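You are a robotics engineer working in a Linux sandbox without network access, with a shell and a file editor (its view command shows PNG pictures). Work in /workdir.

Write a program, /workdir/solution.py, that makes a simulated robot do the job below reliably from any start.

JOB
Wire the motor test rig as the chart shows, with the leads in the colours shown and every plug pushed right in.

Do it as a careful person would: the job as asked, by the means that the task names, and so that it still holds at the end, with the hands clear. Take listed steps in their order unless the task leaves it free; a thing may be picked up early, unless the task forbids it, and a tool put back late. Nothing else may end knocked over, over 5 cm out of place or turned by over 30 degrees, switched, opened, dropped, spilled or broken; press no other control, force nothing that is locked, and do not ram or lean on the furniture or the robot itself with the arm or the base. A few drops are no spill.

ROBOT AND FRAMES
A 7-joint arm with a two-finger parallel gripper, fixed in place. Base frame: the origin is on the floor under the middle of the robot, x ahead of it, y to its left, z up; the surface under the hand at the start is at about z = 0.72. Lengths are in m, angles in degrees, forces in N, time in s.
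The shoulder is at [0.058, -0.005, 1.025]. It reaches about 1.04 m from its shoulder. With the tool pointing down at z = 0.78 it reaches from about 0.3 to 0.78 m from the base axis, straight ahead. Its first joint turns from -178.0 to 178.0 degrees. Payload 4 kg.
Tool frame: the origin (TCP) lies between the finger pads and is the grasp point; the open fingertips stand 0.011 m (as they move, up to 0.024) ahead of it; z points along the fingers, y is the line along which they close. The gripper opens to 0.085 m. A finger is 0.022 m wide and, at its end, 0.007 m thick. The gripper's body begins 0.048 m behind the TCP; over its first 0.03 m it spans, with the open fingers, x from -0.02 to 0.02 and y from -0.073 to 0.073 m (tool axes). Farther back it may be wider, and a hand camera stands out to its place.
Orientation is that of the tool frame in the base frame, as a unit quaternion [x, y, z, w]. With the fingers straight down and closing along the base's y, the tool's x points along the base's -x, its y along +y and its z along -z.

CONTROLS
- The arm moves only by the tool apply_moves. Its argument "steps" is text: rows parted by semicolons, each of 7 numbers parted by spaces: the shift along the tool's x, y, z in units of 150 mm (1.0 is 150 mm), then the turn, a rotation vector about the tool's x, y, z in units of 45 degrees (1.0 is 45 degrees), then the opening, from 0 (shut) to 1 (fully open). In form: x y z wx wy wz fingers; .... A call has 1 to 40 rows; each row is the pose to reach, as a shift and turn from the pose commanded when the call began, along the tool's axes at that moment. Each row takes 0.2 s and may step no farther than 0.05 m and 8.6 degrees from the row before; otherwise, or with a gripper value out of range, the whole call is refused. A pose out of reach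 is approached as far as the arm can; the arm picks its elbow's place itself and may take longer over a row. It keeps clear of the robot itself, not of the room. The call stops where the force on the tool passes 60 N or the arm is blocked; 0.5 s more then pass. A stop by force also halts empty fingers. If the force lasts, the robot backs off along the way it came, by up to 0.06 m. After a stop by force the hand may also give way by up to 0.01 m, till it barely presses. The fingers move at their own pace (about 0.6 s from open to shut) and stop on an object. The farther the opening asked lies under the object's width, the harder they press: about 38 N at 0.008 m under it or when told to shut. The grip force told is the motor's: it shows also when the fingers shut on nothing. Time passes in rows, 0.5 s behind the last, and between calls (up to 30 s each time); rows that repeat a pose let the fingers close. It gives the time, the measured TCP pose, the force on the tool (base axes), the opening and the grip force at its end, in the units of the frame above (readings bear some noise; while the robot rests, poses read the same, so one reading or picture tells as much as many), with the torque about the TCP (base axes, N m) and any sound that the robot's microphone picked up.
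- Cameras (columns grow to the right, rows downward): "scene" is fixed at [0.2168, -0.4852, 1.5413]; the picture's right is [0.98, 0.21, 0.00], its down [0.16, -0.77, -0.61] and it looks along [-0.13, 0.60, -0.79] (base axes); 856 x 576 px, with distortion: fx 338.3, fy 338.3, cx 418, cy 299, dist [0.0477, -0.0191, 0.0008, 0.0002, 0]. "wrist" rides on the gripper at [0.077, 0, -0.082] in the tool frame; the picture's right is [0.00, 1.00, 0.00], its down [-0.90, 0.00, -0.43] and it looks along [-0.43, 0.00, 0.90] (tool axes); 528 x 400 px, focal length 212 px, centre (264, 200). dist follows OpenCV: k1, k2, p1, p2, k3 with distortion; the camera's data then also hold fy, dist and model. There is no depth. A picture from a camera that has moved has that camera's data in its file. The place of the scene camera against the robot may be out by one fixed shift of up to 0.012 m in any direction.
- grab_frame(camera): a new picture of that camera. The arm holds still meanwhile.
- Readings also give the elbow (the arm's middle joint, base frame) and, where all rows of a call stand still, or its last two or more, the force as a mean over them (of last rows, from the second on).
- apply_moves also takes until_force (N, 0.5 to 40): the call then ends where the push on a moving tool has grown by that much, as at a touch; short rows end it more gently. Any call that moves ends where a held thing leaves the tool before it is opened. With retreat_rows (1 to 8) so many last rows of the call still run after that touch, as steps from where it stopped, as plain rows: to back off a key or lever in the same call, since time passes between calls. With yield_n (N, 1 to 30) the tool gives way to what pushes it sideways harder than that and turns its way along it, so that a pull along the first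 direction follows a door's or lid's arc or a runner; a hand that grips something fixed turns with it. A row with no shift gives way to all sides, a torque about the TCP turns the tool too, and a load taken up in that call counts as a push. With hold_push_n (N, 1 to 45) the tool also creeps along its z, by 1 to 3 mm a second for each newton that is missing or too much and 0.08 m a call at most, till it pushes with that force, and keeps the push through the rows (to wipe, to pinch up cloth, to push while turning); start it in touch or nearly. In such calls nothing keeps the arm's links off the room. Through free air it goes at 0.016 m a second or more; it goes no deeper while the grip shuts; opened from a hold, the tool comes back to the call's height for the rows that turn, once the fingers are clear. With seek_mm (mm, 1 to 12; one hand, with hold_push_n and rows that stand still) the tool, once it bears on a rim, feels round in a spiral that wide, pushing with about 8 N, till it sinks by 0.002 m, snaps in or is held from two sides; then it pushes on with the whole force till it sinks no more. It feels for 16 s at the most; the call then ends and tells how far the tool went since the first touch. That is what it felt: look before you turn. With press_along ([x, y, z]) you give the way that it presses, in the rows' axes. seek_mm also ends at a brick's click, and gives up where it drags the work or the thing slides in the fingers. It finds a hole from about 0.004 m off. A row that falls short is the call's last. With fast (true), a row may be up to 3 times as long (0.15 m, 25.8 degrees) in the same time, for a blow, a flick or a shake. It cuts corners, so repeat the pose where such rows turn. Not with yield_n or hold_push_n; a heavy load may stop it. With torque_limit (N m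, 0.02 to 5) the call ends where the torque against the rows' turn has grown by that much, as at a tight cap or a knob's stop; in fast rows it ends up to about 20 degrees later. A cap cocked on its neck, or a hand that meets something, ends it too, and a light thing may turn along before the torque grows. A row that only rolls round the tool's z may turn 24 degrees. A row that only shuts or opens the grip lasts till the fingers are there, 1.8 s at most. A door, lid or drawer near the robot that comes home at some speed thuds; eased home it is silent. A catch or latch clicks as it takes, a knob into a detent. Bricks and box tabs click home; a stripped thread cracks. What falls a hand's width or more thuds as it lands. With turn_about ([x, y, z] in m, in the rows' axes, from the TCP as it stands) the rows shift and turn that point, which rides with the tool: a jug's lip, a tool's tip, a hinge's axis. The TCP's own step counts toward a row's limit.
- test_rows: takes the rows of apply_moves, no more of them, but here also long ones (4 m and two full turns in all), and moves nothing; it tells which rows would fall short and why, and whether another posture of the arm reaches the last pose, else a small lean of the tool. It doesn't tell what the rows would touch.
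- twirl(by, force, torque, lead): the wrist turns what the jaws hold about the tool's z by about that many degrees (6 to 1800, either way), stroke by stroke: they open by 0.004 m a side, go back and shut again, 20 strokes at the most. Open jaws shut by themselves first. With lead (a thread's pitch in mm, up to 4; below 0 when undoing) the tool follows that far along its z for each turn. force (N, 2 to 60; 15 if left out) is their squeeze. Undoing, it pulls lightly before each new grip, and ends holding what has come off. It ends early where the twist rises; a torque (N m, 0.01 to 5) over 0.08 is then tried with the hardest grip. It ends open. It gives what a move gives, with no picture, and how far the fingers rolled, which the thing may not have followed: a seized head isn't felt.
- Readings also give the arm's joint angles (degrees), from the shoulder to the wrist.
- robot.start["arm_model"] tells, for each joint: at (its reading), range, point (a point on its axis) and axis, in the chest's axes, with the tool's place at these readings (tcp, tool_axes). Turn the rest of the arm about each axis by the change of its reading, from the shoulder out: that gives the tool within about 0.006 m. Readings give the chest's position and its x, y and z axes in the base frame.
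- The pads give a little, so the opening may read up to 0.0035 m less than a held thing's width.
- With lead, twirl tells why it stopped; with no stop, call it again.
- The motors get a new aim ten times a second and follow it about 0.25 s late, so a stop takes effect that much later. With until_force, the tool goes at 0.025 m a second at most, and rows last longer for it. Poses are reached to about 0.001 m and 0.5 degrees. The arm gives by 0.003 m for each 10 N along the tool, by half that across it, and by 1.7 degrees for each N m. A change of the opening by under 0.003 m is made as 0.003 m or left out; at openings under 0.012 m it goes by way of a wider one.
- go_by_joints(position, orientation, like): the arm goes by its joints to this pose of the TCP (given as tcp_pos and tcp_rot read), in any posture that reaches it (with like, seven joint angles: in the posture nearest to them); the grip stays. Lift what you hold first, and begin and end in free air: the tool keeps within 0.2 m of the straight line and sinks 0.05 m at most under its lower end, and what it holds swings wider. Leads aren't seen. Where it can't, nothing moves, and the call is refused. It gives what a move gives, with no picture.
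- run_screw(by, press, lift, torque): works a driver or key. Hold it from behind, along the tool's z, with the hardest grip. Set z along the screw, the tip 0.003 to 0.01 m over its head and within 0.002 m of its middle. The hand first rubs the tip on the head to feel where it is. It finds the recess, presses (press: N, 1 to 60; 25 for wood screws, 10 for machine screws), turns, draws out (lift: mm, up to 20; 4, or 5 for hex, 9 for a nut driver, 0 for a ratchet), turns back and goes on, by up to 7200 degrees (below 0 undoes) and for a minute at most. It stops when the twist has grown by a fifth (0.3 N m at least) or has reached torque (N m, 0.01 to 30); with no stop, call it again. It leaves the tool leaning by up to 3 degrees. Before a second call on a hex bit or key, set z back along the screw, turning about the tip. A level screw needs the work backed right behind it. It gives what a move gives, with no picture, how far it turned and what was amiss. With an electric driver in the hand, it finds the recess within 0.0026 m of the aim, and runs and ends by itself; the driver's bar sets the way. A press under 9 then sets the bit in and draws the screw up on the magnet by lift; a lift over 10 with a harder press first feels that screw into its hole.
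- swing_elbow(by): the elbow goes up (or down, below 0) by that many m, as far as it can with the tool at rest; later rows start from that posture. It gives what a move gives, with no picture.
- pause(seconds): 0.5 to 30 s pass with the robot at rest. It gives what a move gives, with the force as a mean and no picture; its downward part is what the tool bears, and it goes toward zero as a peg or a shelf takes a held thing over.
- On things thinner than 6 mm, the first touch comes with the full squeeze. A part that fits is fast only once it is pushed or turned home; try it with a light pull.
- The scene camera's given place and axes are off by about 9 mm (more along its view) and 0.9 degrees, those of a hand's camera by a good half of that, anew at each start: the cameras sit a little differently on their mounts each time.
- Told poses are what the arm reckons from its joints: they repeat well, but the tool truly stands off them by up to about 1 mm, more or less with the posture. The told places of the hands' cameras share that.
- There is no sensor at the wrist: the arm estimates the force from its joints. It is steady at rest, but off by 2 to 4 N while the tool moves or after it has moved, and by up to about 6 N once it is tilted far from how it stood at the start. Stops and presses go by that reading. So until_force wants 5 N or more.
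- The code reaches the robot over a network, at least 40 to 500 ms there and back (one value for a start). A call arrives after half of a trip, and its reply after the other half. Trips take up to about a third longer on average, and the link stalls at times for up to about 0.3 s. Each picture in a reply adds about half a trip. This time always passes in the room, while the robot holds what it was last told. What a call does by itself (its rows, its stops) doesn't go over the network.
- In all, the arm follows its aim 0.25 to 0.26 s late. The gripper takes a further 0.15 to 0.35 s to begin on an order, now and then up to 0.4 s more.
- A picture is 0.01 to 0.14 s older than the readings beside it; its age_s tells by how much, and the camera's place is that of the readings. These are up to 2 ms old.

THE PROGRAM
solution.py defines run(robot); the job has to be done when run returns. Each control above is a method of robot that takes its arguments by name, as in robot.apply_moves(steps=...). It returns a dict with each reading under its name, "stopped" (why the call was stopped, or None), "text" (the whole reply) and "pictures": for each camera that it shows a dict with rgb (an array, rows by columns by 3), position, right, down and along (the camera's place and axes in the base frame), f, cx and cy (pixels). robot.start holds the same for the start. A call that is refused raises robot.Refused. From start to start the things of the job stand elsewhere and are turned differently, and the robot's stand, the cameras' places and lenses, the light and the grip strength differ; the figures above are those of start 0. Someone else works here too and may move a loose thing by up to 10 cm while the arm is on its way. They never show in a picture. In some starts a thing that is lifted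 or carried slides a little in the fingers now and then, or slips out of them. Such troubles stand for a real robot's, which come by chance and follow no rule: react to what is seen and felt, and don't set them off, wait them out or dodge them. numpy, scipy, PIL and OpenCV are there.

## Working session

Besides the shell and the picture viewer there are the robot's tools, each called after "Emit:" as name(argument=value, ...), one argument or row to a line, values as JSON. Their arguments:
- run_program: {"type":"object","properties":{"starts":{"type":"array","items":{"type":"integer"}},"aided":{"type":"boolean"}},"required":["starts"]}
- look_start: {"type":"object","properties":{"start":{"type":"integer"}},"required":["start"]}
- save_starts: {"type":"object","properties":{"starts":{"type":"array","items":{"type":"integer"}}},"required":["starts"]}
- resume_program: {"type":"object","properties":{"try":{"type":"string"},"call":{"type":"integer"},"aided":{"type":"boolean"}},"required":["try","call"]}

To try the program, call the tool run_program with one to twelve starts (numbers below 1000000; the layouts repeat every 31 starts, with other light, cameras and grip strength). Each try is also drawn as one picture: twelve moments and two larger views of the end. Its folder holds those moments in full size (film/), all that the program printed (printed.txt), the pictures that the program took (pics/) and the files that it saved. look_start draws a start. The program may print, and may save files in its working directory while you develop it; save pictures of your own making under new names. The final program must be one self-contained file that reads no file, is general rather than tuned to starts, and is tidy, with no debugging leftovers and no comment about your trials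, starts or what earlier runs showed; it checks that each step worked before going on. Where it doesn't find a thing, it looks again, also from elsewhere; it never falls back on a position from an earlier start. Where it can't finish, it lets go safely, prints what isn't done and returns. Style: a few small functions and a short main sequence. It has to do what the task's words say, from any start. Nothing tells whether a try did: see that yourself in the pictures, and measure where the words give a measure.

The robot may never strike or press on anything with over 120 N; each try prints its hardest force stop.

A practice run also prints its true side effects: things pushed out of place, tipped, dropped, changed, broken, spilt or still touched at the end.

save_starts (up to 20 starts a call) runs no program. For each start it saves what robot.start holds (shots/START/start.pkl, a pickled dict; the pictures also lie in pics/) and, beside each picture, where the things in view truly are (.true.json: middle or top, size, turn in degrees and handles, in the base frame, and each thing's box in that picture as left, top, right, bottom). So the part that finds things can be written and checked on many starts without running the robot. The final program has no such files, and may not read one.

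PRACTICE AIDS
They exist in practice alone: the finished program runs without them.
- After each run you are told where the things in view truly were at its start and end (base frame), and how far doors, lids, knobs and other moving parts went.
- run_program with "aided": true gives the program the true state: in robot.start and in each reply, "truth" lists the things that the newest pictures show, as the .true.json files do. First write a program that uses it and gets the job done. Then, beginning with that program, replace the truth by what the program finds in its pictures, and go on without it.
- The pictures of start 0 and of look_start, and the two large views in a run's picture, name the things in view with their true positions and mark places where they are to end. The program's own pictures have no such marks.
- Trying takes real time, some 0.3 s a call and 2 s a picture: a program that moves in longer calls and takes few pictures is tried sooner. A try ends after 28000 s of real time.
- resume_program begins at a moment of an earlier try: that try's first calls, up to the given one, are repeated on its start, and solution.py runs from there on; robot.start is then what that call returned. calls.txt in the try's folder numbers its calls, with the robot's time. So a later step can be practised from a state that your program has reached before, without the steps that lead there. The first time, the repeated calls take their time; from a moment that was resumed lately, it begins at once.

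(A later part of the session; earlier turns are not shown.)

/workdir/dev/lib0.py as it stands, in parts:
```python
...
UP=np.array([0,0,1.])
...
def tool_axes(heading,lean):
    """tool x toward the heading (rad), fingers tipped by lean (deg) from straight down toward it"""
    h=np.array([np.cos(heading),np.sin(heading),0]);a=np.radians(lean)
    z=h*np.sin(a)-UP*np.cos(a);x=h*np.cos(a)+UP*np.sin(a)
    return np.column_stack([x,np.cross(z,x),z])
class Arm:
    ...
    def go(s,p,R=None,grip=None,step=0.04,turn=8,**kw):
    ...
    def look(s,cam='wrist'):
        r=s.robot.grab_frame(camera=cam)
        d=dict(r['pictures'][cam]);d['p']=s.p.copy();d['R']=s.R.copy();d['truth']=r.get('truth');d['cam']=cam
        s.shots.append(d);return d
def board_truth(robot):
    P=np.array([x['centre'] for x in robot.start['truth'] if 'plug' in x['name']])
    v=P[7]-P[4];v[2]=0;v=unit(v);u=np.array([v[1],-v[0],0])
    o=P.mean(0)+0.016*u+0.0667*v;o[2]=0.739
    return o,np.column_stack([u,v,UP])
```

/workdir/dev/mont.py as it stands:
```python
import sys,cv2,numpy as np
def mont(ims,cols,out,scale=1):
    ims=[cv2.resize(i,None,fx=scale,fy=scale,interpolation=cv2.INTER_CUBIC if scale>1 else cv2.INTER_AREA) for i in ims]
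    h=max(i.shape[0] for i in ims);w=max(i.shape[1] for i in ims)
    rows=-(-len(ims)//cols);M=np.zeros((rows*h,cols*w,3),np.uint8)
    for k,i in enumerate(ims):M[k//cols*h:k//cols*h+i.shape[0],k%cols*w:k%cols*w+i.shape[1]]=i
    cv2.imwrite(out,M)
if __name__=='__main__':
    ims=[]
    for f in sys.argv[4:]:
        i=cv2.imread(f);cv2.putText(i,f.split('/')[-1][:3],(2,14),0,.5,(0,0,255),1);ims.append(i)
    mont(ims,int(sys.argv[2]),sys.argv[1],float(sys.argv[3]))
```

View /workdir/v/a.png

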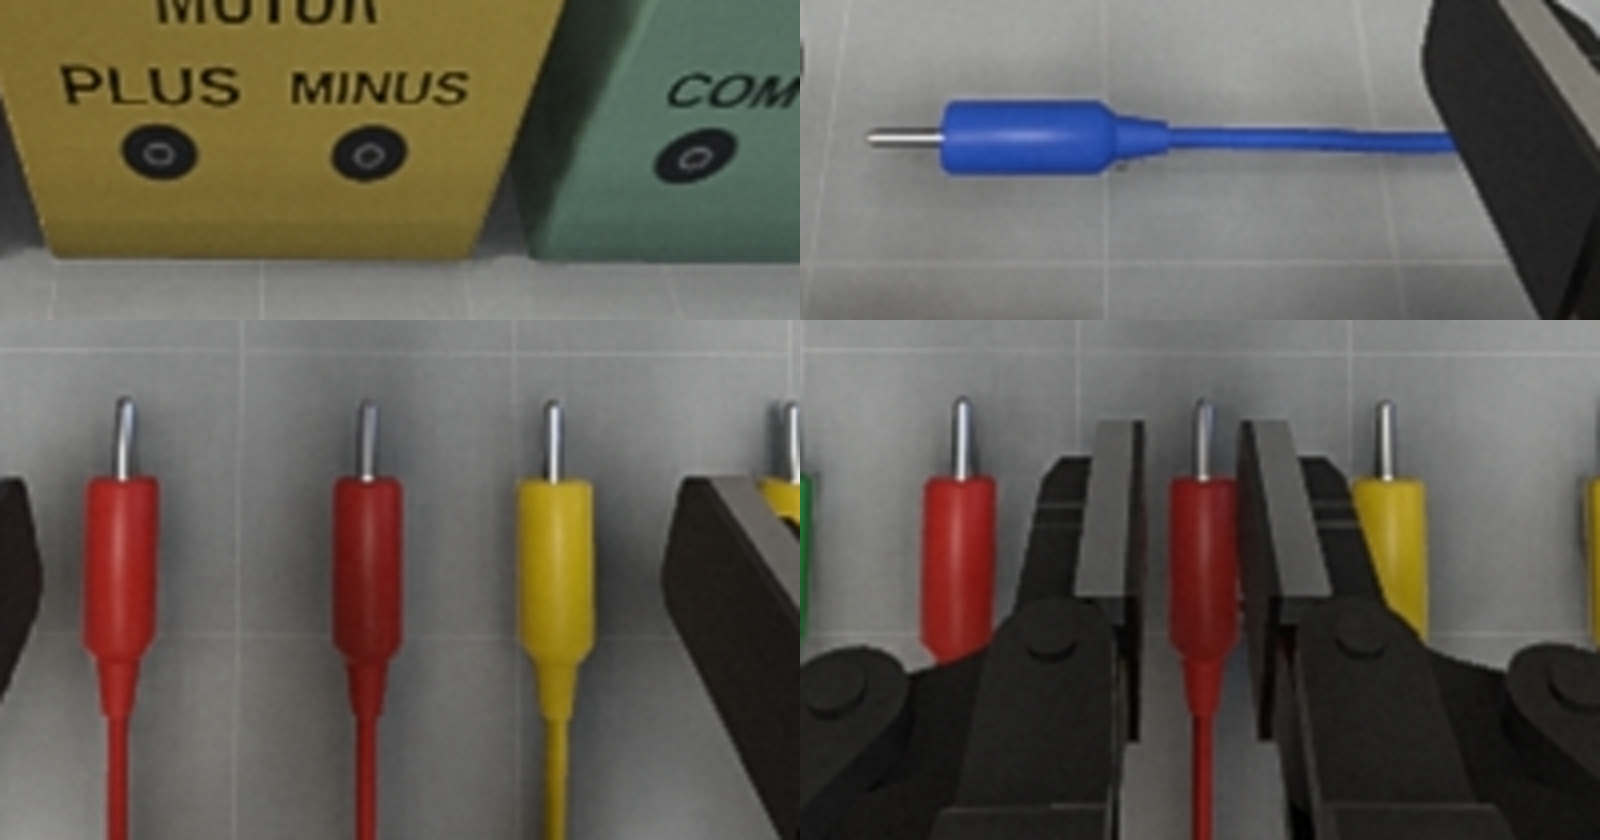

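View /workdir/v/b.png

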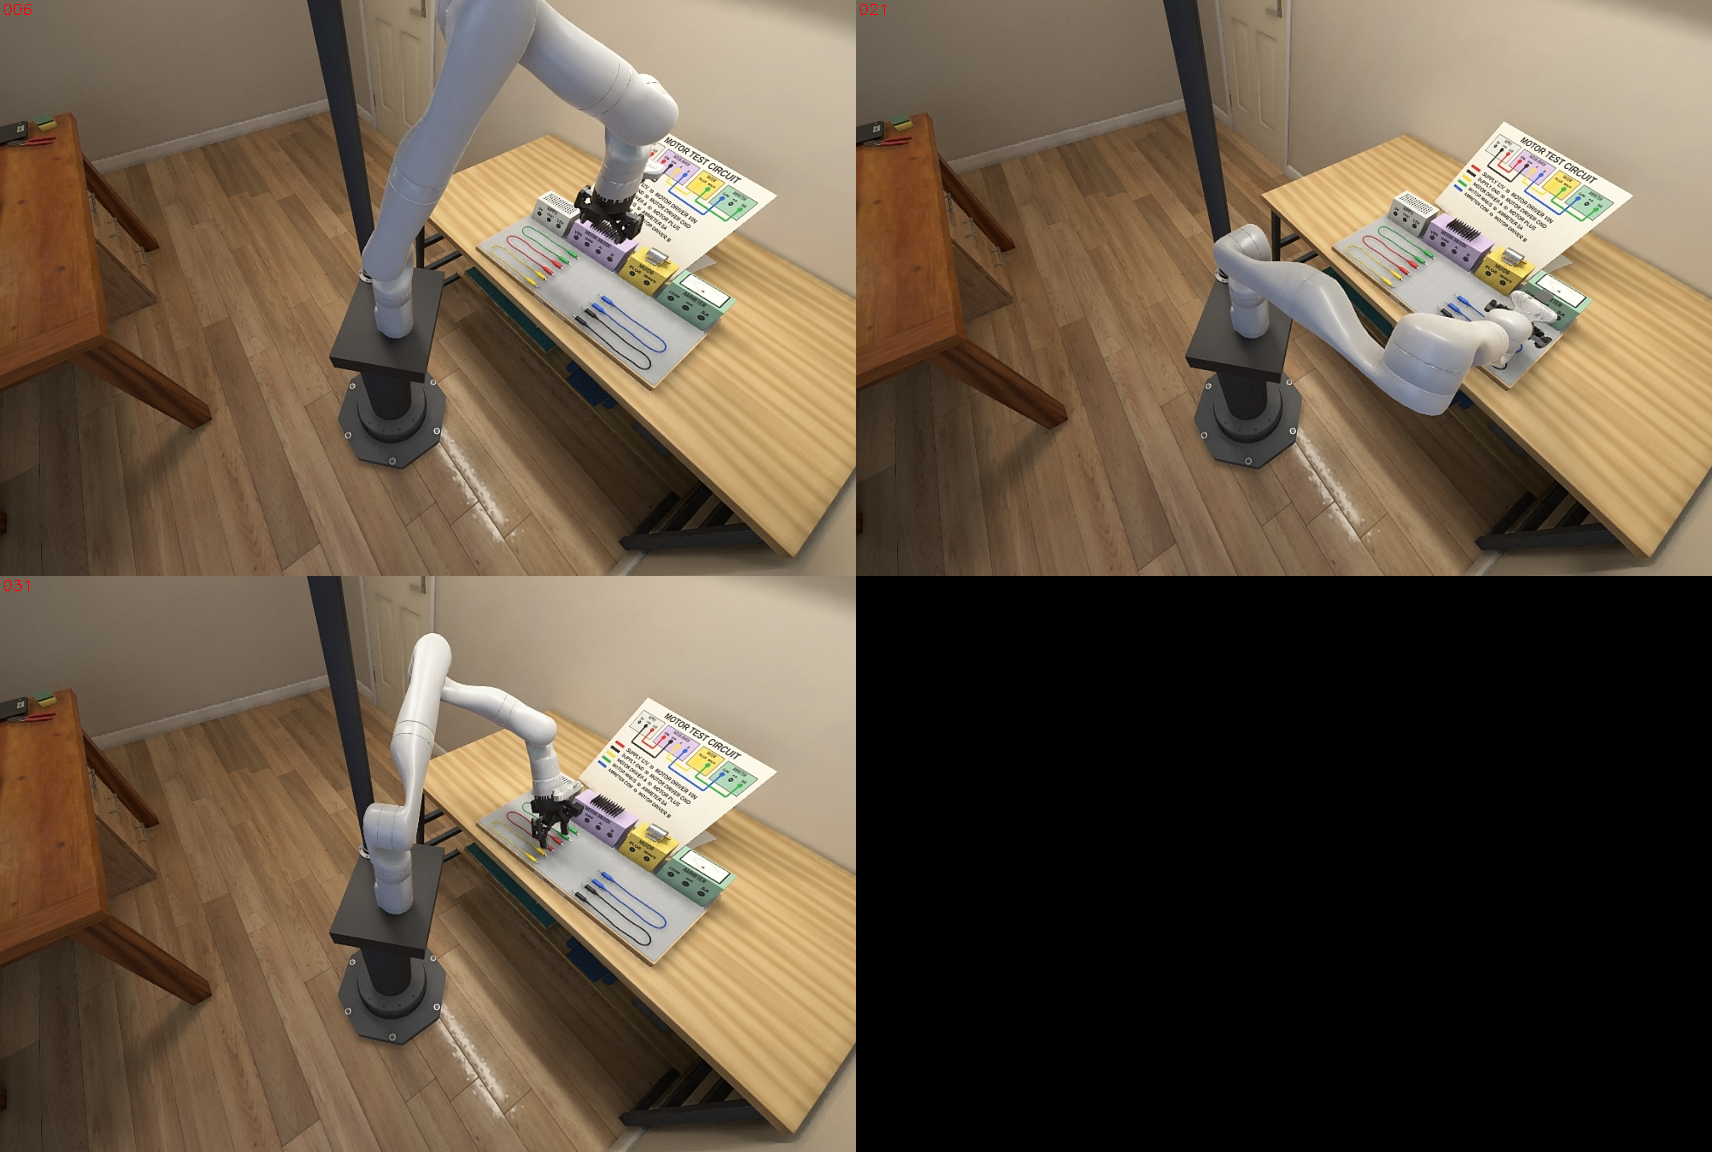

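```bash
cd /workdir; cat > dev/g1.py <<'E'
import pickle,numpy as np,cv2
from scipy.optimize import least_squares
from scipy.spatial.transform import Rotation as Rot
np.set_printoptions(precision=4,suppress=True,linewidth=200)
o,B,S=pickle.load(open('runs/004_start0/shots.pkl','rb'))
S=[s for s in S if s['cam']=='wrist']
for s in S:
    Rc=np.column_stack([s['right'],s['down'],s['along']])
    print(s['R'].T@(s['position']-s['p']),(s['R'].T@Rc).ravel())
def proj(s,X,he=np.zeros(6)):
    Rc=np.column_stack([s['right'],s['down'],s['along']])@Rot.from_rotvec(he[3:]).as_matrix()
    c=(X-s['position']-s['R']@he[:3])@Rc
    return np.stack([s['f']*c[...,0]/c[...,2]+s['cx'],s['f']*c[...,1]/c[...,2]+s['cy']],-1)
# hand-picked
pts={4:{0:(188,136),1:(237,136),2:(285,136)},
 5:{1:(12,139),2:(106,139),3:(190,139),4:(238,139),5:(286,139),6:(333,139),7:(417,141),8:(469,141)},
 6:{4:(55,136),5:(104,137),6:(152,137),7:(240,138),8:(292,138),9:(374,139),10:(421,139),11:(469,139)},
 7:{7:(94,139),8:(148,139),9:(231,139),10:(279,139),11:(327,139)},
 9:{0:(86,121),1:(129,121),2:(173,121),3:(251,122),4:(295,123),5:(339,123),6:(383,123)},
 10:{3:(90,289),4:(93,240),5:(96,194),6:(99,151),7:(104,72),8:(108,30)}}
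pts[5].pop(1)
def refine(s,xy):
    g=s['rgb'].astype(np.float32).mean(2);x,y=map(int,xy);w=g[y-13:y+14,x-15:x+16]
    t=(np.percentile(w,8)+np.percentile(w,75))/2
    m=(cv2.resize(w,None,fx=4,fy=4,interpolation=cv2.INTER_CUBIC)<t).astype(np.uint8)
    cs,_=cv2.findContours(m,cv2.RETR_EXTERNAL,cv2.CHAIN_APPROX_NONE);c=max(cs,key=cv2.contourArea);M=cv2.moments(c)
    return np.array([(M['m10']/M['m00']+.5)/4-.5+x-15,(M['m01']/M['m00']+.5)/4-.5+y-13])+.5
obs=[(i,k,refine(S[i],xy)) for i in pts for k,xy in pts[i].items()]
def res(x):
    return np.concatenate([proj(S[i],o+B@np.array([x[6+k],x[18]+x[20]*x[6+k],x[19]]),x[:6])-xy for i,k,xy in obs]+[x[:3]/.004*.3,x[3:6]/.01*.3])
x0=np.r_[np.zeros(6),np.linspace(-.27,.27,12),.1,.04,0]
r=least_squares(res,x0);print(r.x,np.diff(r.x[6:18]));print(r.fun.std(),r.fun)
pickle.dump(r.x,open('dev/g1.pkl','wb'))
he=r.x[:6]
# rectify face and mat
tiles=[]
for i in (4,5,6,7):
    a,b=np.meshgrid(np.arange(-.32,.32,.0004),np.arange(-.01,.11,.0004)[::-1])
    X=o+np.stack([a,r.x[18]+r.x[20]*a,b],-1)@B.T
    m=(proj(S[i],X,he)-.5).astype(np.float32);t=cv2.remap(S[i]['rgb'][...,::-1].copy(),m[...,0],m[...,1],cv2.INTER_CUBIC)
    t[::25,::25]=(0,0,255);tiles.append(t)
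a,b=np.meshgrid(np.arange(-.32,.32,.0004),np.arange(-.18,.12,.0004)[::-1])
X=o+np.stack([a,b,a*0],-1)@B.T
m=(proj(S[1],X,he)-.5).astype(np.float32);t=cv2.remap(S[1]['rgb'][...,::-1].copy(),m[...,0],m[...,1],cv2.INTER_CUBIC);t[::25,::25]=(0,0,255);tiles.append(t)
cv2.imwrite('v/a.png',np.vstack(tiles))
E
python dev/g1.py
```

```text
[ 0.0769 -0.0007 -0.0817] [ 0.0004 -0.9024 -0.4311  1.     -0.0002  0.0014 -0.0014 -0.431   0.9024]
[ 0.0765 -0.0008 -0.0817] [ 0.0035 -0.9024 -0.4308  1.      0.0034  0.0007  0.0009 -0.4308  0.9025]
[ 0.0767  0.0004 -0.082 ] [-0.0013 -0.9032 -0.4292  1.     -0.0008 -0.0013  0.0007 -0.4293  0.9031]
[ 0.0771 -0.0001 -0.0818] [-0.0005 -0.9029 -0.4298  1.0001 -0.0007  0.0004 -0.0007 -0.4298  0.903 ]
[ 0.077   0.0004 -0.0822] [ 0.0001 -0.9026 -0.4304  1.      0.0006 -0.001   0.0011 -0.4304  0.9026]
[ 0.0771  0.0003 -0.082 ] [-0.001  -0.9032 -0.4292  1.     -0.0009 -0.0005  0.0001 -0.4292  0.9032]
[ 0.0769  0.0001 -0.0817] [-0.0003 -0.9029 -0.4297  1.     -0.0007  0.0009 -0.0011 -0.4298  0.9029]
[ 0.0767 -0.0007 -0.0817] [-0.0008 -0.9028 -0.4299  1.     -0.0011  0.0002 -0.0007 -0.4299  0.9029]
[ 0.0768  0.0004 -0.082 ] [ 0.0009 -0.9025 -0.4306  0.9999  0.001   0.      0.0005 -0.4308  0.9025]
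[ 0.0767 -0.0004 -0.0817] [ 0.0005 -0.9026 -0.4306  1.      0.0004  0.0003 -0.0001 -0.4306  0.9026]
[ 0.0772  0.     -0.0819] [-0.0001 -0.9031 -0.4294  1.     -0.0001  0.0001 -0.0001 -0.4293  0.9031]
[ 0.0771  0.0001 -0.0819] [-0.0003 -0.9025 -0.4307  1.     -0.0006  0.0008 -0.001  -0.4307  0.9025]
[ 0.0774  0.0002 -0.0818] [-0.0001 -0.9025 -0.4306  0.9999 -0.0005  0.0011 -0.0013 -0.4307  0.9025]
[ 0.0773  0.0005 -0.0818] [-0.0001 -0.9024 -0.4308  1.     -0.0001 -0.0002  0.0001 -0.4308  0.9025]
[-0.0022 -0.0039  0.0014  0.0022  0.0138  0.0005 -0.2638 -0.2237 -0.1837 -0.1139 -0.0738 -0.0338  0.0062  0.0792  0.1232  0.1922  0.2322  0.2722  0.0794  0.0381 -0.0039] [0.0401 0.04   0.0699 0.0401 0.04   0.04   0.073  0.044  0.0689 0.04   0.04  ]
0.1139295256975546 [ 0.1223 -0.056   0.0945 -0.0083  0.0644 -0.0155 -0.0302  0.0708 -0.0071  0.0424 -0.0287  0.1208 -0.0154 -0.0004 -0.0331  0.0657  0.0085  0.04   -0.0289  0.0647  0.1696 -0.0299  0.1989 -0.0273
  0.2375  0.0045  0.2511 -0.0176  0.2316  0.021   0.1641 -0.0082  0.1452  0.015   0.1418 -0.0296 -0.2189 -0.0874 -0.1554 -0.098  -0.161  -0.0616 -0.1429 -0.0194 -0.1395 -0.0369 -0.1326 -0.0087
 -0.103   0.0073 -0.0381  0.0479 -0.095   0.0139 -0.1658  0.0156 -0.2026  0.0043 -0.1978 -0.0359  0.0222 -0.0903  0.0381 -0.0023 -0.0352  0.0016  0.0263  0.0348 -0.069   0.0371 -0.0252  0.0537
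 -0.1672 -0.29    0.1052  0.0663  0.413   0.0143]
```

View /workdir/v/a.png

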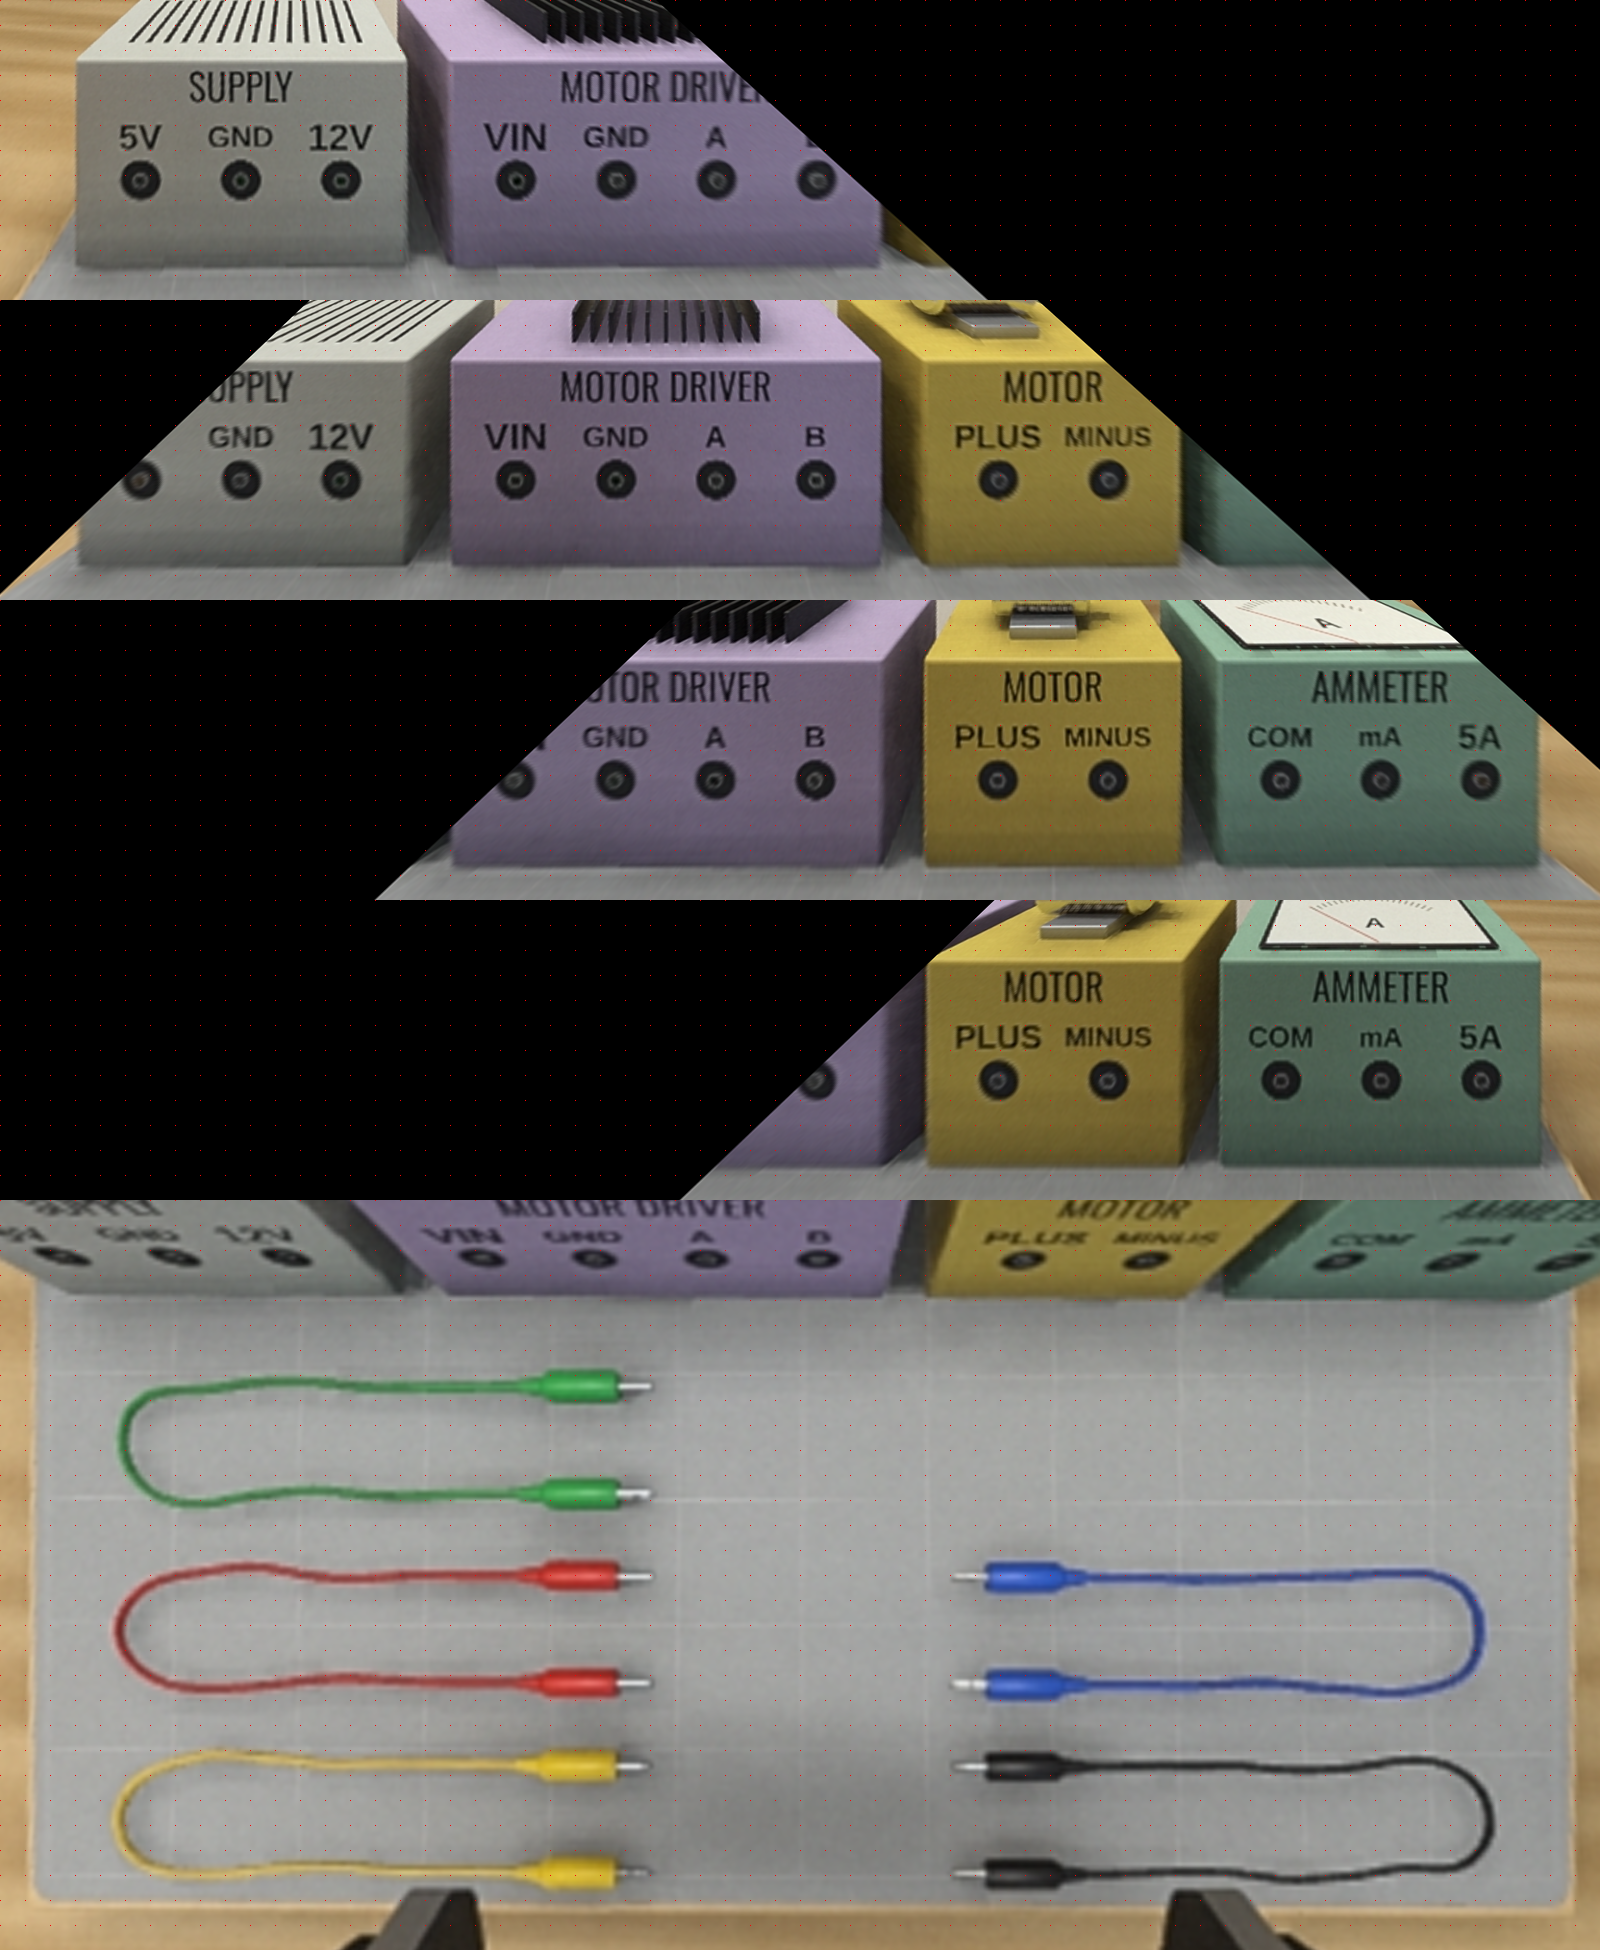

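```bash
cd /workdir; cat > dev/e2.py <<'E'
SU=[-0.2638,-0.2237,-0.1837,-0.1139,-0.0738,-0.0338,0.0062,0.0792,0.1232,0.1922,0.2322,0.2722]
def run(robot):
    a=Arm(robot);o,B=board_truth(robot);hv=np.arctan2(B[1,1],B[0,1])
    W=lambda *x:o+B@np.array(x)
    u,v=B[:,0],B[:,1]
    L=20
    def tr(name):
        r=robot.grab_frame(camera='scene')
        for t in r['truth']:
            if name in t['name'] and 'plug' in t['name']:print('   ',t['name'],(np.array(t['centre'])-o)@B,t['yaw'],t['tilt'])
    a.go(W(0,-.1,.25),tool_axes(hv,20))
    for name,pc,hd,k in (('green',W(-.0795,.0013,.007),hv-np.pi/2,8),('red',W(-.0795,-.031,.007),hv-np.pi/2,2)):
        d=np.array([np.cos(hd),np.sin(hd),0]);front=pc+d*.0085
        R=tool_axes(hd,L);g=front-d*.022+UP*.021
        a.go(g+UP*.1,R,grip=.026);a.go(g+UP*.03,R);a.look()
        a.go(g,R,step=.01);a.go(g,R);a.look()
        a.go(g,R,grip=0);a.look()
        off=a.R.T@(front-a.p);dd=a.R.T@d;print('off',off,dd)
        a.go(g+UP*.07,R,step=.02);a.look()
        sock=W(SU[k],.0794-.0039*SU[k],.0381);R2=tool_axes(hv-.0039,L)
        a.go(sock-v*.07-R2@off+UP*.04,R2,step=.02);a.look()
        a.go(sock-v*.07-R2@off,R2,step=.02);a.look();tr(name)
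        a.go(sock-v*.02-R2@off,R2,step=.02);a.go(sock-v*.02-R2@off,R2);a.look();tr(name)
        for s in np.arange(-.014,.008,.002):
            a.go(sock+v*s-R2@off,R2);print('   s',s,(a.p+a.R@off-sock)@B,np.array(a.r['wrist_force'])@B,a.r['text'].split('\n')[0][:0],[l for l in a.r['text'].split('\n') if 'sound' in l])
        a.look();tr(name)
        a.go(a.p,grip=.026);a.look()
        a.go(a.p-a.R[:,2]*.05);a.look()
        a.go(W(0,-.1,.2),tool_axes(hv,25),grip=.085);a.look();tr('')
    pickle.dump((o,B,a.shots),open('shots.pkl','wb'))
E
cat dev/lib0.py dev/e2.py > solution.py
```

```text
(no output)
```

Emit:
run_program(
  starts=[0],
  aided=true,
)

```text
start 0: the program ran to its end; ended at 64 s after 79 calls; force stops 0; side effects: none; picture: runs/005_start0/film.png
truly, at the start (base frame, m): red test lead middle [0.407, 0.361, 0.742]; red plug middle [0.479, 0.269, 0.746], turned 48.0 degrees; red plug middle [0.507, 0.3, 0.746], turned 48.0 degrees; black test lead middle [0.648, 0.047, 0.742]; black plug middle [0.549, 0.108, 0.746], turned 48.0 degrees; black plug middle [0.577, 0.139, 0.746], turned 48.0 degrees; yellow test lead middle [0.358, 0.305, 0.742]; yellow plug middle [0.43, 0.213, 0.746], turned 48.0 degrees; yellow plug middle [0.458, 0.245, 0.746], turned 48.0 degrees; green test lead middle [0.457, 0.416, 0.742]; green plug middle [0.528, 0.324, 0.746], turned 48.0 degrees; green plug middle [0.556, 0.355, 0.746], turned 48.0 degrees; blue test lead middle [0.697, 0.102, 0.742]; blue plug middle [0.598, 0.163, 0.746], turned 48.0 degrees; blue plug middle [0.626, 0.194, 0.746], turned 48.0 degrees; test rig board middle [0.587, 0.27, 0.787], turned -42.0 degrees
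truly, at the end (base frame, m): red test lead middle [0.406, 0.376, 0.761]; red plug middle [0.468, 0.259, 0.746], turned -143.0 degrees; red plug middle [0.497, 0.447, 0.776], turned 138.0 degrees; black test lead middle [0.648, 0.047, 0.742]; black plug middle [0.549, 0.108, 0.746], turned 48.0 degrees; black plug middle [0.577, 0.139, 0.746], turned 48.0 degrees; yellow test lead middle [0.358, 0.305, 0.742]; yellow plug middle [0.43, 0.214, 0.746], turned 48.0 degrees; yellow plug middle [0.458, 0.245, 0.746], turned 48.0 degrees; green test lead middle [0.57, 0.248, 0.751]; green plug middle [0.726, 0.243, 0.776], turned 138.0 degrees; green plug middle [0.468, 0.398, 0.746], turned -158.0 degrees; blue test lead middle [0.697, 0.102, 0.742]; blue plug middle [0.598, 0.163, 0.746], turned 48.0 degrees; blue plug middle [0.626, 0.194, 0.746], turned 48.0 degrees; test rig board middle [0.587, 0.27, 0.787], turned -42.0 degrees
4.6, -7.8, 94.5, 11.1, 22.4, -6.0] None [] real 1.4
   s -0.006 [-0.0004 -0.009  -0.0006] [ -3.7336 -15.0778   2.1   ]  []
go 1 t 54.9 err [-0.2244 -0.176  -1.2354] 0.14 F [-12.9, -7.7, 0.0] w 0.0121 37.8 q [40.0, 44.8, -7.6, 94.5, 11.2, 21.2, -6.0] None [] real 1.3
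   s -0.004 [-0.0001 -0.0042 -0.0012] [ -4.5385 -14.3214   0.    ]  []
go 1 t 55.7 err [-1.2518 -1.2719 -1.1354] 0.33 F [-14.3, -8.4, 0.7] w 0.0121 38.3 q [40.3, 44.9, -7.4, 94.1, 11.4, 21.7, -6.1] None [] real 1.5
   s -0.002 [-0.0001 -0.0038 -0.0011] [ -5.1211 -15.7742   0.7   ]  []
go 1 t 56.5 err [-2.4792 -2.6679 -1.0354] 0.42 F [-17.8, -12.7, 2.1] w 0.0121 37.8 q [39.8, 45.1, -7.9, 93.7, 11.1, 22.4, -5.8] None [] real 1.6
   s 0.0 [-0.0001 -0.0038 -0.0012] [ -4.8851 -21.3135   2.1   ]  []
go 1 t 57.2 err [-3.6066 -3.6639 -0.9354] 1.41 F [-19.9, -16.1, 2.7] w 0.0121 38.0 q [39.9, 45.4, -8.0, 92.5, 11.0, 24.2, -5.8] None [] real 1.0
   s 0.002 [-0.0003 -0.0037 -0.0015] [ -4.1993 -25.2505   2.7   ]  []
go 1 t 58.0 err [-4.5341 -4.7599 -1.6354] 1.24 F [-21.7, -15.9, 4.8] w 0.0121 37.4 q [40.2, 45.4, -7.7, 92.6, 11.3, 23.9, -5.9] None [] real 1.3
   s 0.004000000000000002 [-0.0002 -0.003  -0.0021] [ -5.6784 -26.2955   4.8   ]  []
go 1 t 59.3 err [-5.7615 -5.9559 -1.7354] 1.5 F [-2.1, -0.6, 0.1] w 0.0121 37.5 q [40.1, 45.5, -7.8, 92.3, 11.0, 24.4, -5.9] stopped in row 1: the arm was blocked; the commanded pose is now the measured one [] real 2.2
   s 0.006 [-0.0003 -0.0028 -0.0023] [-1.1726 -1.8426  0.1   ]  []
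    red plug [-0.0816 -0.0874  0.007 ] -143.0 90
    red plug [-0.1846  0.0724  0.037 ] 138.0 90
go 1 t 60.5 err [ 0.8 -0.4 -0.8] 0.18 F [0.0, 0.0, 0.1] w 0.0257 0.0 q [40.1, 45.6, -7.8, 92.2, 11.0, 24.4, -5.9] None [] real 0.9
go 2 t 61.6 err [-0.4102 -0.3652 -0.0604] 0.0 F [-1.1, -0.2, -1.1] w 0.0257 0.1 q [39.0, 39.5, -9.1, 93.8, 10.3, 28.9, -5.2] None [] real 0.4
go 7 t 63.7 err [-0.2663  0.4274  0.4   ] 0.44 F [-1.6, 1.7, -0.8] w 0.0849 0.0 q [-9.4, 23.5, -31.8, 108.8, -1.1, 29.0, 31.7] None [] real 0.8
    red plug [-0.0816 -0.0874  0.007 ] -143.0 90
    red plug [-0.1846  0.0724  0.037 ] 138.0 90
    black plug [ 0.0792 -0.1466  0.007 ] 48.0 90
    black plug [ 0.0796 -0.1049  0.007 ] 48.0 90
    yellow plug [-0.0801 -0.1463  0.007 ] 48.0 90
    yellow plug [-0.0797 -0.1045  0.007 ] 48.0 90
    green plug [0.122  0.0718 0.037 ] 138.0 90
    green plug [-0.1738  0.0165  0.007 ] -158.0 90
    blue plug [ 0.0794 -0.073   0.007 ] 48.0 90
    blue plug [ 0.0798 -0.0312  0.007 ] 48.0 90
```

```bash
cd /workdir; cut -c1-190 runs/005_start0/printed.txt | sed -n 1,78p; python dev/mont.py v/a.png 4 0.9 runs/005_start0/pics/0[0-9][1-9]_wrist.png runs/005_start0/pics/0[1-9]0_wrist.png; ls runs/005_start0/pics | tr '\n' ' '
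```

```text
go 17 t 4.0 err [ 0.5337 -0.0726  0.    ] 0.35 F [-0.7, 0.6, -0.7] w 0.0853 0.1 q [-4.5, 20.5, -28.0, 98.8, 0.1, 45.2, 27.5] None [] real 1.5
go 12 t 7.0 err [-0.737  0.331 -0.6  ] 0.32 F [-1.4, 0.0, 0.4] w 0.0264 0.0 q [63.0, 45.8, 29.4, 80.5, -0.5, 55.3, -83.3] None [] real 1.1
go 2 t 8.0 err [ 0.963 -0.369  0.3  ] 0.32 F [-1.4, -0.3, 1.3] w 0.0264 0.2 q [62.3, 51.7, 28.1, 83.3, -2.0, 46.9, -84.4] None [] real 0.6
go 4 t 9.4 err [-1.237 -0.169 -0.4  ] 0.41 F [0.1, -0.5, 0.0] w 0.0264 0.0 q [61.4, 54.4, 27.0, 83.9, -3.0, 44.0, -84.4] None [] real 0.6
go 1 t 10.2 err [-0.037  0.031 -0.3  ] 0.35 F [0.5, -0.4, 0.3] w 0.0264 0.1 q [61.7, 54.3, 27.2, 84.2, -2.9, 43.3, -84.7] None [] real 0.3
go 1 t 11.6 err [0.663 0.131 0.9  ] 0.31 F [0.1, -0.6, 0.5] w 0.0121 37.8 q [61.9, 54.5, 27.5, 83.7, -2.7, 44.0, -84.9] None [] real 1.1
off [0.0127 0.0006 0.028 ] [0.9383 0.0029 0.3459]
go 4 t 13.1 err [ 0.063 -0.069 -0.1  ] 0.42 F [-1.5, 1.1, -0.7] w 0.0121 38.0 q [62.7, 48.2, 28.9, 81.8, -1.3, 51.9, -84.0] None [] real 2.0
go 12 t 16.2 err [ 0.239   0.7789 -0.9893] 0.37 F [0.1, 0.9, -1.2] w 0.0121 37.4 q [-4.2, 48.9, -26.8, 81.1, 12.8, 37.4, 27.8] None [] real 6.4
go 2 t 17.3 err [-0.461  -0.4211 -0.9893] 0.12 F [-1.5, -0.2, -0.1] w 0.0121 37.6 q [-3.6, 52.1, -25.3, 82.9, 13.8, 32.4, 27.7] None [] real 1.8
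    green plug [0.1227 0.0002 0.037 ] 137.0 90
    green plug [-0.0797  0.0506  0.007 ] 113.0 90
go 3 t 18.9 err [-0.0465 -0.5207  0.9107] 0.34 F [-2.1, -0.8, -1.2] w 0.0121 38.0 q [1.8, 55.8, -23.8, 72.8, 13.8, 37.7, 25.6] None [] real 2.2
go 1 t 19.7 err [-0.0465  0.3793 -0.0893] 0.32 F [-1.5, -1.1, -1.0] w 0.0121 38.0 q [1.4, 56.0, -24.2, 72.8, 13.5, 37.5, 25.9] None [] real 1.1
    green plug [0.1215 0.0513 0.038 ] 137.0 90
    green plug [-0.0797  0.0506  0.007 ] 113.0 90
go 1 t 20.7 err [-0.0287 -0.1086 -0.1893] 0.51 F [-1.6, -1.0, -0.4] w 0.0121 38.0 q [2.3, 56.5, -23.8, 71.3, 13.9, 38.5, 25.9] None [] real 1.2
   s -0.014 [-0.     -0.0142 -0.0002] [-0.5331 -1.8099 -0.4   ]  []
go 1 t 21.4 err [ 0.1438 -0.1046 -0.1893] 0.18 F [-1.9, -0.4, -0.5] w 0.0121 37.6 q [2.1, 56.7, -24.0, 70.9, 13.5, 38.5, 25.7] None [] real 1.2
   s -0.012 [ 0.0002 -0.0119 -0.0001] [-1.1557 -1.5602 -0.5   ]  []
go 1 t 22.2 err [-1.0836 -1.3006 -0.2893] 0.27 F [-2.9, -1.3, -2.0] w 0.0121 38.0 q [2.3, 56.8, -23.9, 70.7, 13.5, 38.9, 25.6] None [] real 0.8
   s -0.01 [ 0.     -0.0117 -0.0003] [-1.3063 -2.8971 -2.    ]  []
go 1 t 23.0 err [-0.011  -0.1965 -0.7893] 0.26 F [-4.7, -3.4, -1.8] w 0.0121 38.1 q [2.8, 57.1, -23.7, 69.8, 13.6, 39.3, 25.4] None [] real 1.1
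   s -0.008 [ 0.0002 -0.0082 -0.0009] [-1.2589 -5.6626 -1.8   ]  []
go 1 t 23.7 err [-0.0384 -0.0925 -0.6893] 0.2 F [-4.0, -3.0, -2.6] w 0.0121 37.5 q [3.0, 57.3, -23.7, 69.3, 13.6, 39.6, 25.4] None [] real 1.0
   s -0.006 [ 0.     -0.0062 -0.0008] [-1.0008 -4.8988 -2.6   ]  []
go 1 t 24.5 err [-0.4658 -1.0885 -0.5893] 0.51 F [-5.1, -4.2, -3.5] w 0.0121 38.2 q [3.1, 57.5, -23.7, 68.8, 13.7, 40.1, 25.8] None [] real 1.1
   s -0.004 [ 0.0003 -0.0053 -0.0007] [-1.0272 -6.5265 -3.5   ]  []
go 1 t 25.3 err [-1.3933 -1.5845 -0.6893] 0.33 F [-8.4, -6.8, -2.5] w 0.0121 37.8 q [3.4, 57.5, -23.5, 68.8, 13.6, 39.9, 25.2] None [] real 1.2
   s -0.002 [ 0.0001 -0.0042 -0.0008] [ -1.7699 -10.6615  -2.5   ]  []
go 1 t 26.1 err [-0.6207 -0.8805 -0.9893] 0.4 F [-9.2, -7.5, -3.1] w 0.0115 37.6 q [3.2, 57.9, -23.8, 68.2, 13.4, 40.1, 25.4] None [] real 1.3
   s 0.0 [ 0.0001 -0.0011 -0.001 ] [ -1.9037 -11.7161  -3.1   ]  []
go 1 t 26.9 err [-0.3481 -0.8764 -0.6893] 0.25 F [-10.2, -8.9, -3.9] w 0.0115 37.6 q [3.7, 57.9, -23.5, 67.9, 13.7, 40.2, 25.3] None [] real 1.2
   s 0.002 [ 0.0004  0.0011 -0.0007] [ -1.7225 -13.427   -3.9   ]  []
go 1 t 27.7 err [-1.5755 -2.2724 -0.5893] 0.35 F [-14.1, -12.2, -2.8] w 0.0115 37.9 q [3.8, 58.0, -23.4, 67.5, 13.7, 40.6, 25.3] None [] real 0.9
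   s 0.004000000000000002 [ 0.0003  0.0012 -0.0007] [ -2.4494 -18.4838  -2.8   ]  []
go 1 t 28.4 err [-2.7029 -3.8684 -0.6893] 0.53 F [-19.4, -16.7, -2.1] w 0.0121 38.5 q [3.7, 58.3, -23.6, 67.0, 13.5, 41.2, 25.4] None [] real 1.1
   s 0.006 [ 0.0005  0.0011 -0.0009] [ -3.4271 -25.3674  -2.1   ]  []
    green plug [0.122  0.0718 0.037 ] 137.0 89
    green plug [-0.0797  0.0506  0.007 ] 113.0 90
go 1 t 30.7 err [0.1 0.1 0.3] 0.0 F [-1.7, -1.4, -0.9] w 0.0257 0.1 q [3.7, 58.2, -23.6, 67.0, 13.4, 41.2, 25.4] None [] real 2.0
go 2 t 32.0 err [ 7.2018 10.8763  6.5747] 1.89 F [-0.9, 0.5, -1.0] w 0.0257 0.0 q [2.1, 53.1, -25.3, 68.4, 12.2, 43.4, 25.9] None [] real 0.9
go 6 t 34.0 err [-1.0663 -0.1726 -1.3   ] 0.32 F [-0.6, 0.1, -1.1] w 0.0853 0.1 q [-11.7, 24.3, -35.6, 109.0, 4.1, 28.6, 26.5] None [] real 0.8
    red plug [-0.0793 -0.0734  0.007 ] 48.0 90
    red plug [-0.0745 -0.0291  0.007 ] 51.0 90
    black plug [ 0.0792 -0.1466  0.007 ] 48.0 90
    black plug [ 0.0796 -0.1049  0.007 ] 48.0 90
    yellow plug [-0.0795 -0.1471  0.007 ] 48.0 90
    yellow plug [-0.0797 -0.1045  0.007 ] 48.0 90
    green plug [0.122  0.0718 0.037 ] 137.0 89
    green plug [-0.0797  0.0506  0.007 ] 113.0 90
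    blue plug [ 0.0794 -0.073   0.007 ] 48.0 90
    blue plug [ 0.0798 -0.0312  0.007 ] 48.0 90
go 12 t 37.2 err [0.7008 0.1911 0.3   ] 0.32 F [-0.1, -1.7, 0.5] w 0.0257 0.1 q [68.2, 43.6, 37.2, 88.3, -6.3, 51.2, -77.8] None [] real 1.2
go 2 t 38.2 err [-0.0992  0.4911  0.    ] 0.24 F [-0.2, -0.9, 0.4] w 0.0257 0.0 q [66.8, 50.2, 34.7, 90.6, -8.8, 43.5, -78.7] None [] real 0.4
go 4 t 39.7 err [ 0.0008 -0.5089  0.    ] 0.37 F [-1.0, 0.1, 1.6] w 0.0257 0.1 q [66.1, 53.0, 33.4, 91.6, -9.7, 39.6, -78.6] None [] real 1.5
go 1 t 40.5 err [ 0.0008 -0.3089  0.1   ] 0.52 F [-0.8, 0.2, 0.9] w 0.0257 0.1 q [65.8, 52.8, 33.2, 91.7, -10.1, 39.5, -78.6] None [] real 1.8
go 1 t 41.9 err [-0.5992  0.5911  0.4   ] 0.52 F [-0.8, -0.9, 0.5] w 0.0121 38.3 q [66.7, 53.0, 33.9, 91.8, -9.8, 39.4, -79.3] None [] real 3.0
off [0.014  0.0001 0.028 ] [ 0.9376 -0.0028  0.3476]
go 4 t 43.5 err [0.7008 0.5911 0.2   ] 0.51 F [-1.5, -0.2, -0.9] w 0.0121 38.1 q [67.3, 46.5, 35.9, 89.0, -7.2, 48.5, -77.9] None [] real 3.4
go 12 t 46.6 err [-0.5195 -0.5086 -0.4354] 0.42 F [0.3, -1.1, -1.0] w 0.0121 37.7 q [38.6, 34.4, -8.2, 107.1, 11.0, 18.6, -6.3] None [] real 5.4
go 2 t 47.7 err [ 0.6805  0.0914 -0.1354] 0.41 F [-0.8, 0.4, 0.6] w 0.0121 37.9 q [40.1, 39.2, -6.2, 107.7, 11.8, 13.9, -7.2] None [] real 1.7
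    red plug [-0.0832 -0.0916  0.007 ] -142.0 90
    red plug [-0.1836  0.0065  0.038 ] 132.0 88
go 3 t 49.1 err [-0.705   0.0919 -0.6354] 0.33 F [-0.9, -1.1, -0.4] w 0.0121 37.5 q [39.5, 43.3, -7.8, 97.9, 11.3, 19.3, -6.0] None [] real 2.3
go 1 t 49.9 err [0.195  0.1919 0.2646] 0.29 F [-1.3, -1.2, -1.3] w 0.0115 38.5 q [39.4, 43.3, -7.9, 97.9, 11.3, 19.4, -5.9] None [] real 1.2
    red plug [-0.0816 -0.0874  0.007 ] -142.0 90
    red plug [-0.1842  0.0568  0.039 ] 133.0 88
go 1 t 50.9 err [-0.8873 -0.3961 -0.1354] 0.35 F [-3.1, -1.3, -1.1] w 0.0115 38.1 q [40.5, 43.7, -7.0, 96.6, 11.4, 20.3, -6.5] None [] real 1.4
   s -0.014 [-0.0003 -0.0149 -0.0002] [-1.4559 -3.0299 -1.1   ]  []
go 1 t 51.7 err [-1.5147 -1.192  -0.1354] 0.33 F [-4.4, -3.9, -0.5] w 0.0115 37.6 q [39.7, 43.9, -7.8, 96.3, 11.3, 20.6, -6.0] None [] real 1.3
   s -0.012 [-0.0005 -0.014  -0.0002] [-0.7027 -5.8375 -0.5   ]  []
go 1 t 52.5 err [-0.5421 -0.088  -0.1354] 0.26 F [-6.3, -3.0, -1.3] w 0.0115 37.9 q [40.2, 44.2, -7.4, 95.6, 11.2, 21.0, -6.3] None [] real 1.3
   s -0.01 [-0.0003 -0.0105 -0.0002] [-2.7212 -6.4253 -1.3   ]  []
go 1 t 53.3 err [-1.4695 -0.784  -0.5354] 0.23 F [-8.9, -5.6, 0.1] w 0.0115 38.2 q [40.1, 44.2, -7.4, 95.8, 11.4, 20.3, -6.2] None [] real 1.2
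   s -0.008 [-0.0006 -0.0095 -0.0005] [ -2.9403 -10.0958   0.1   ]  []
go 1 t 54.1 err [-2.097  -1.78   -0.3354] 0.82 F [-12.8, -8.8, 2.1] w 0.0121 37.7 q [39.9, 44.6, -7.8, 94.5, 11.1, 22.4, -6.0] None [] real 1.4
   s -0.006 [-0.0004 -0.009  -0.0006] [ -3.7336 -15.0778   2.1   ]  []
000_scene.json 000_scene.png 000_wrist.json 000_wrist.png 005_wrist.json 005_wrist.png 008_wrist.json 008_wrist.png 010_wrist.json 010_wrist.png 013_wrist.json 013_wrist.png 015_wrist.json 015_wrist.png 017_wrist.json 017_wrist.png 018_scene.json 018_scene.png 021_wrist.json 021_wrist.png 022_scene.json 022_scene.png 035_wrist.json 035_wrist.png 036_scene.json 036_scene.png 038_wrist.json 038_wrist.png 040_wrist.json 040_wrist.png 043_wrist.json 043_wrist.png 044_scene.json 044_scene.png 047_wrist.json 047_wrist.png 051_wrist.json 051_wrist.png 053_wrist.json 053_wrist.png 055_wrist.json 055_wrist.png 058_wrist.json 058_wrist.png 060_wrist.json 060_wrist.png 061_scene.json 061_scene.png 064_wrist.json 064_wrist.png 065_scene.json 065_scene.png 078_wrist.json 078_wrist.png 079_scene.json 079_scene.png 081_wrist.json 081_wrist.png 083_wrist.json 083_wrist.png 085_wrist.json 085_wrist.png 086_scene.json 086_scene.png 
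```

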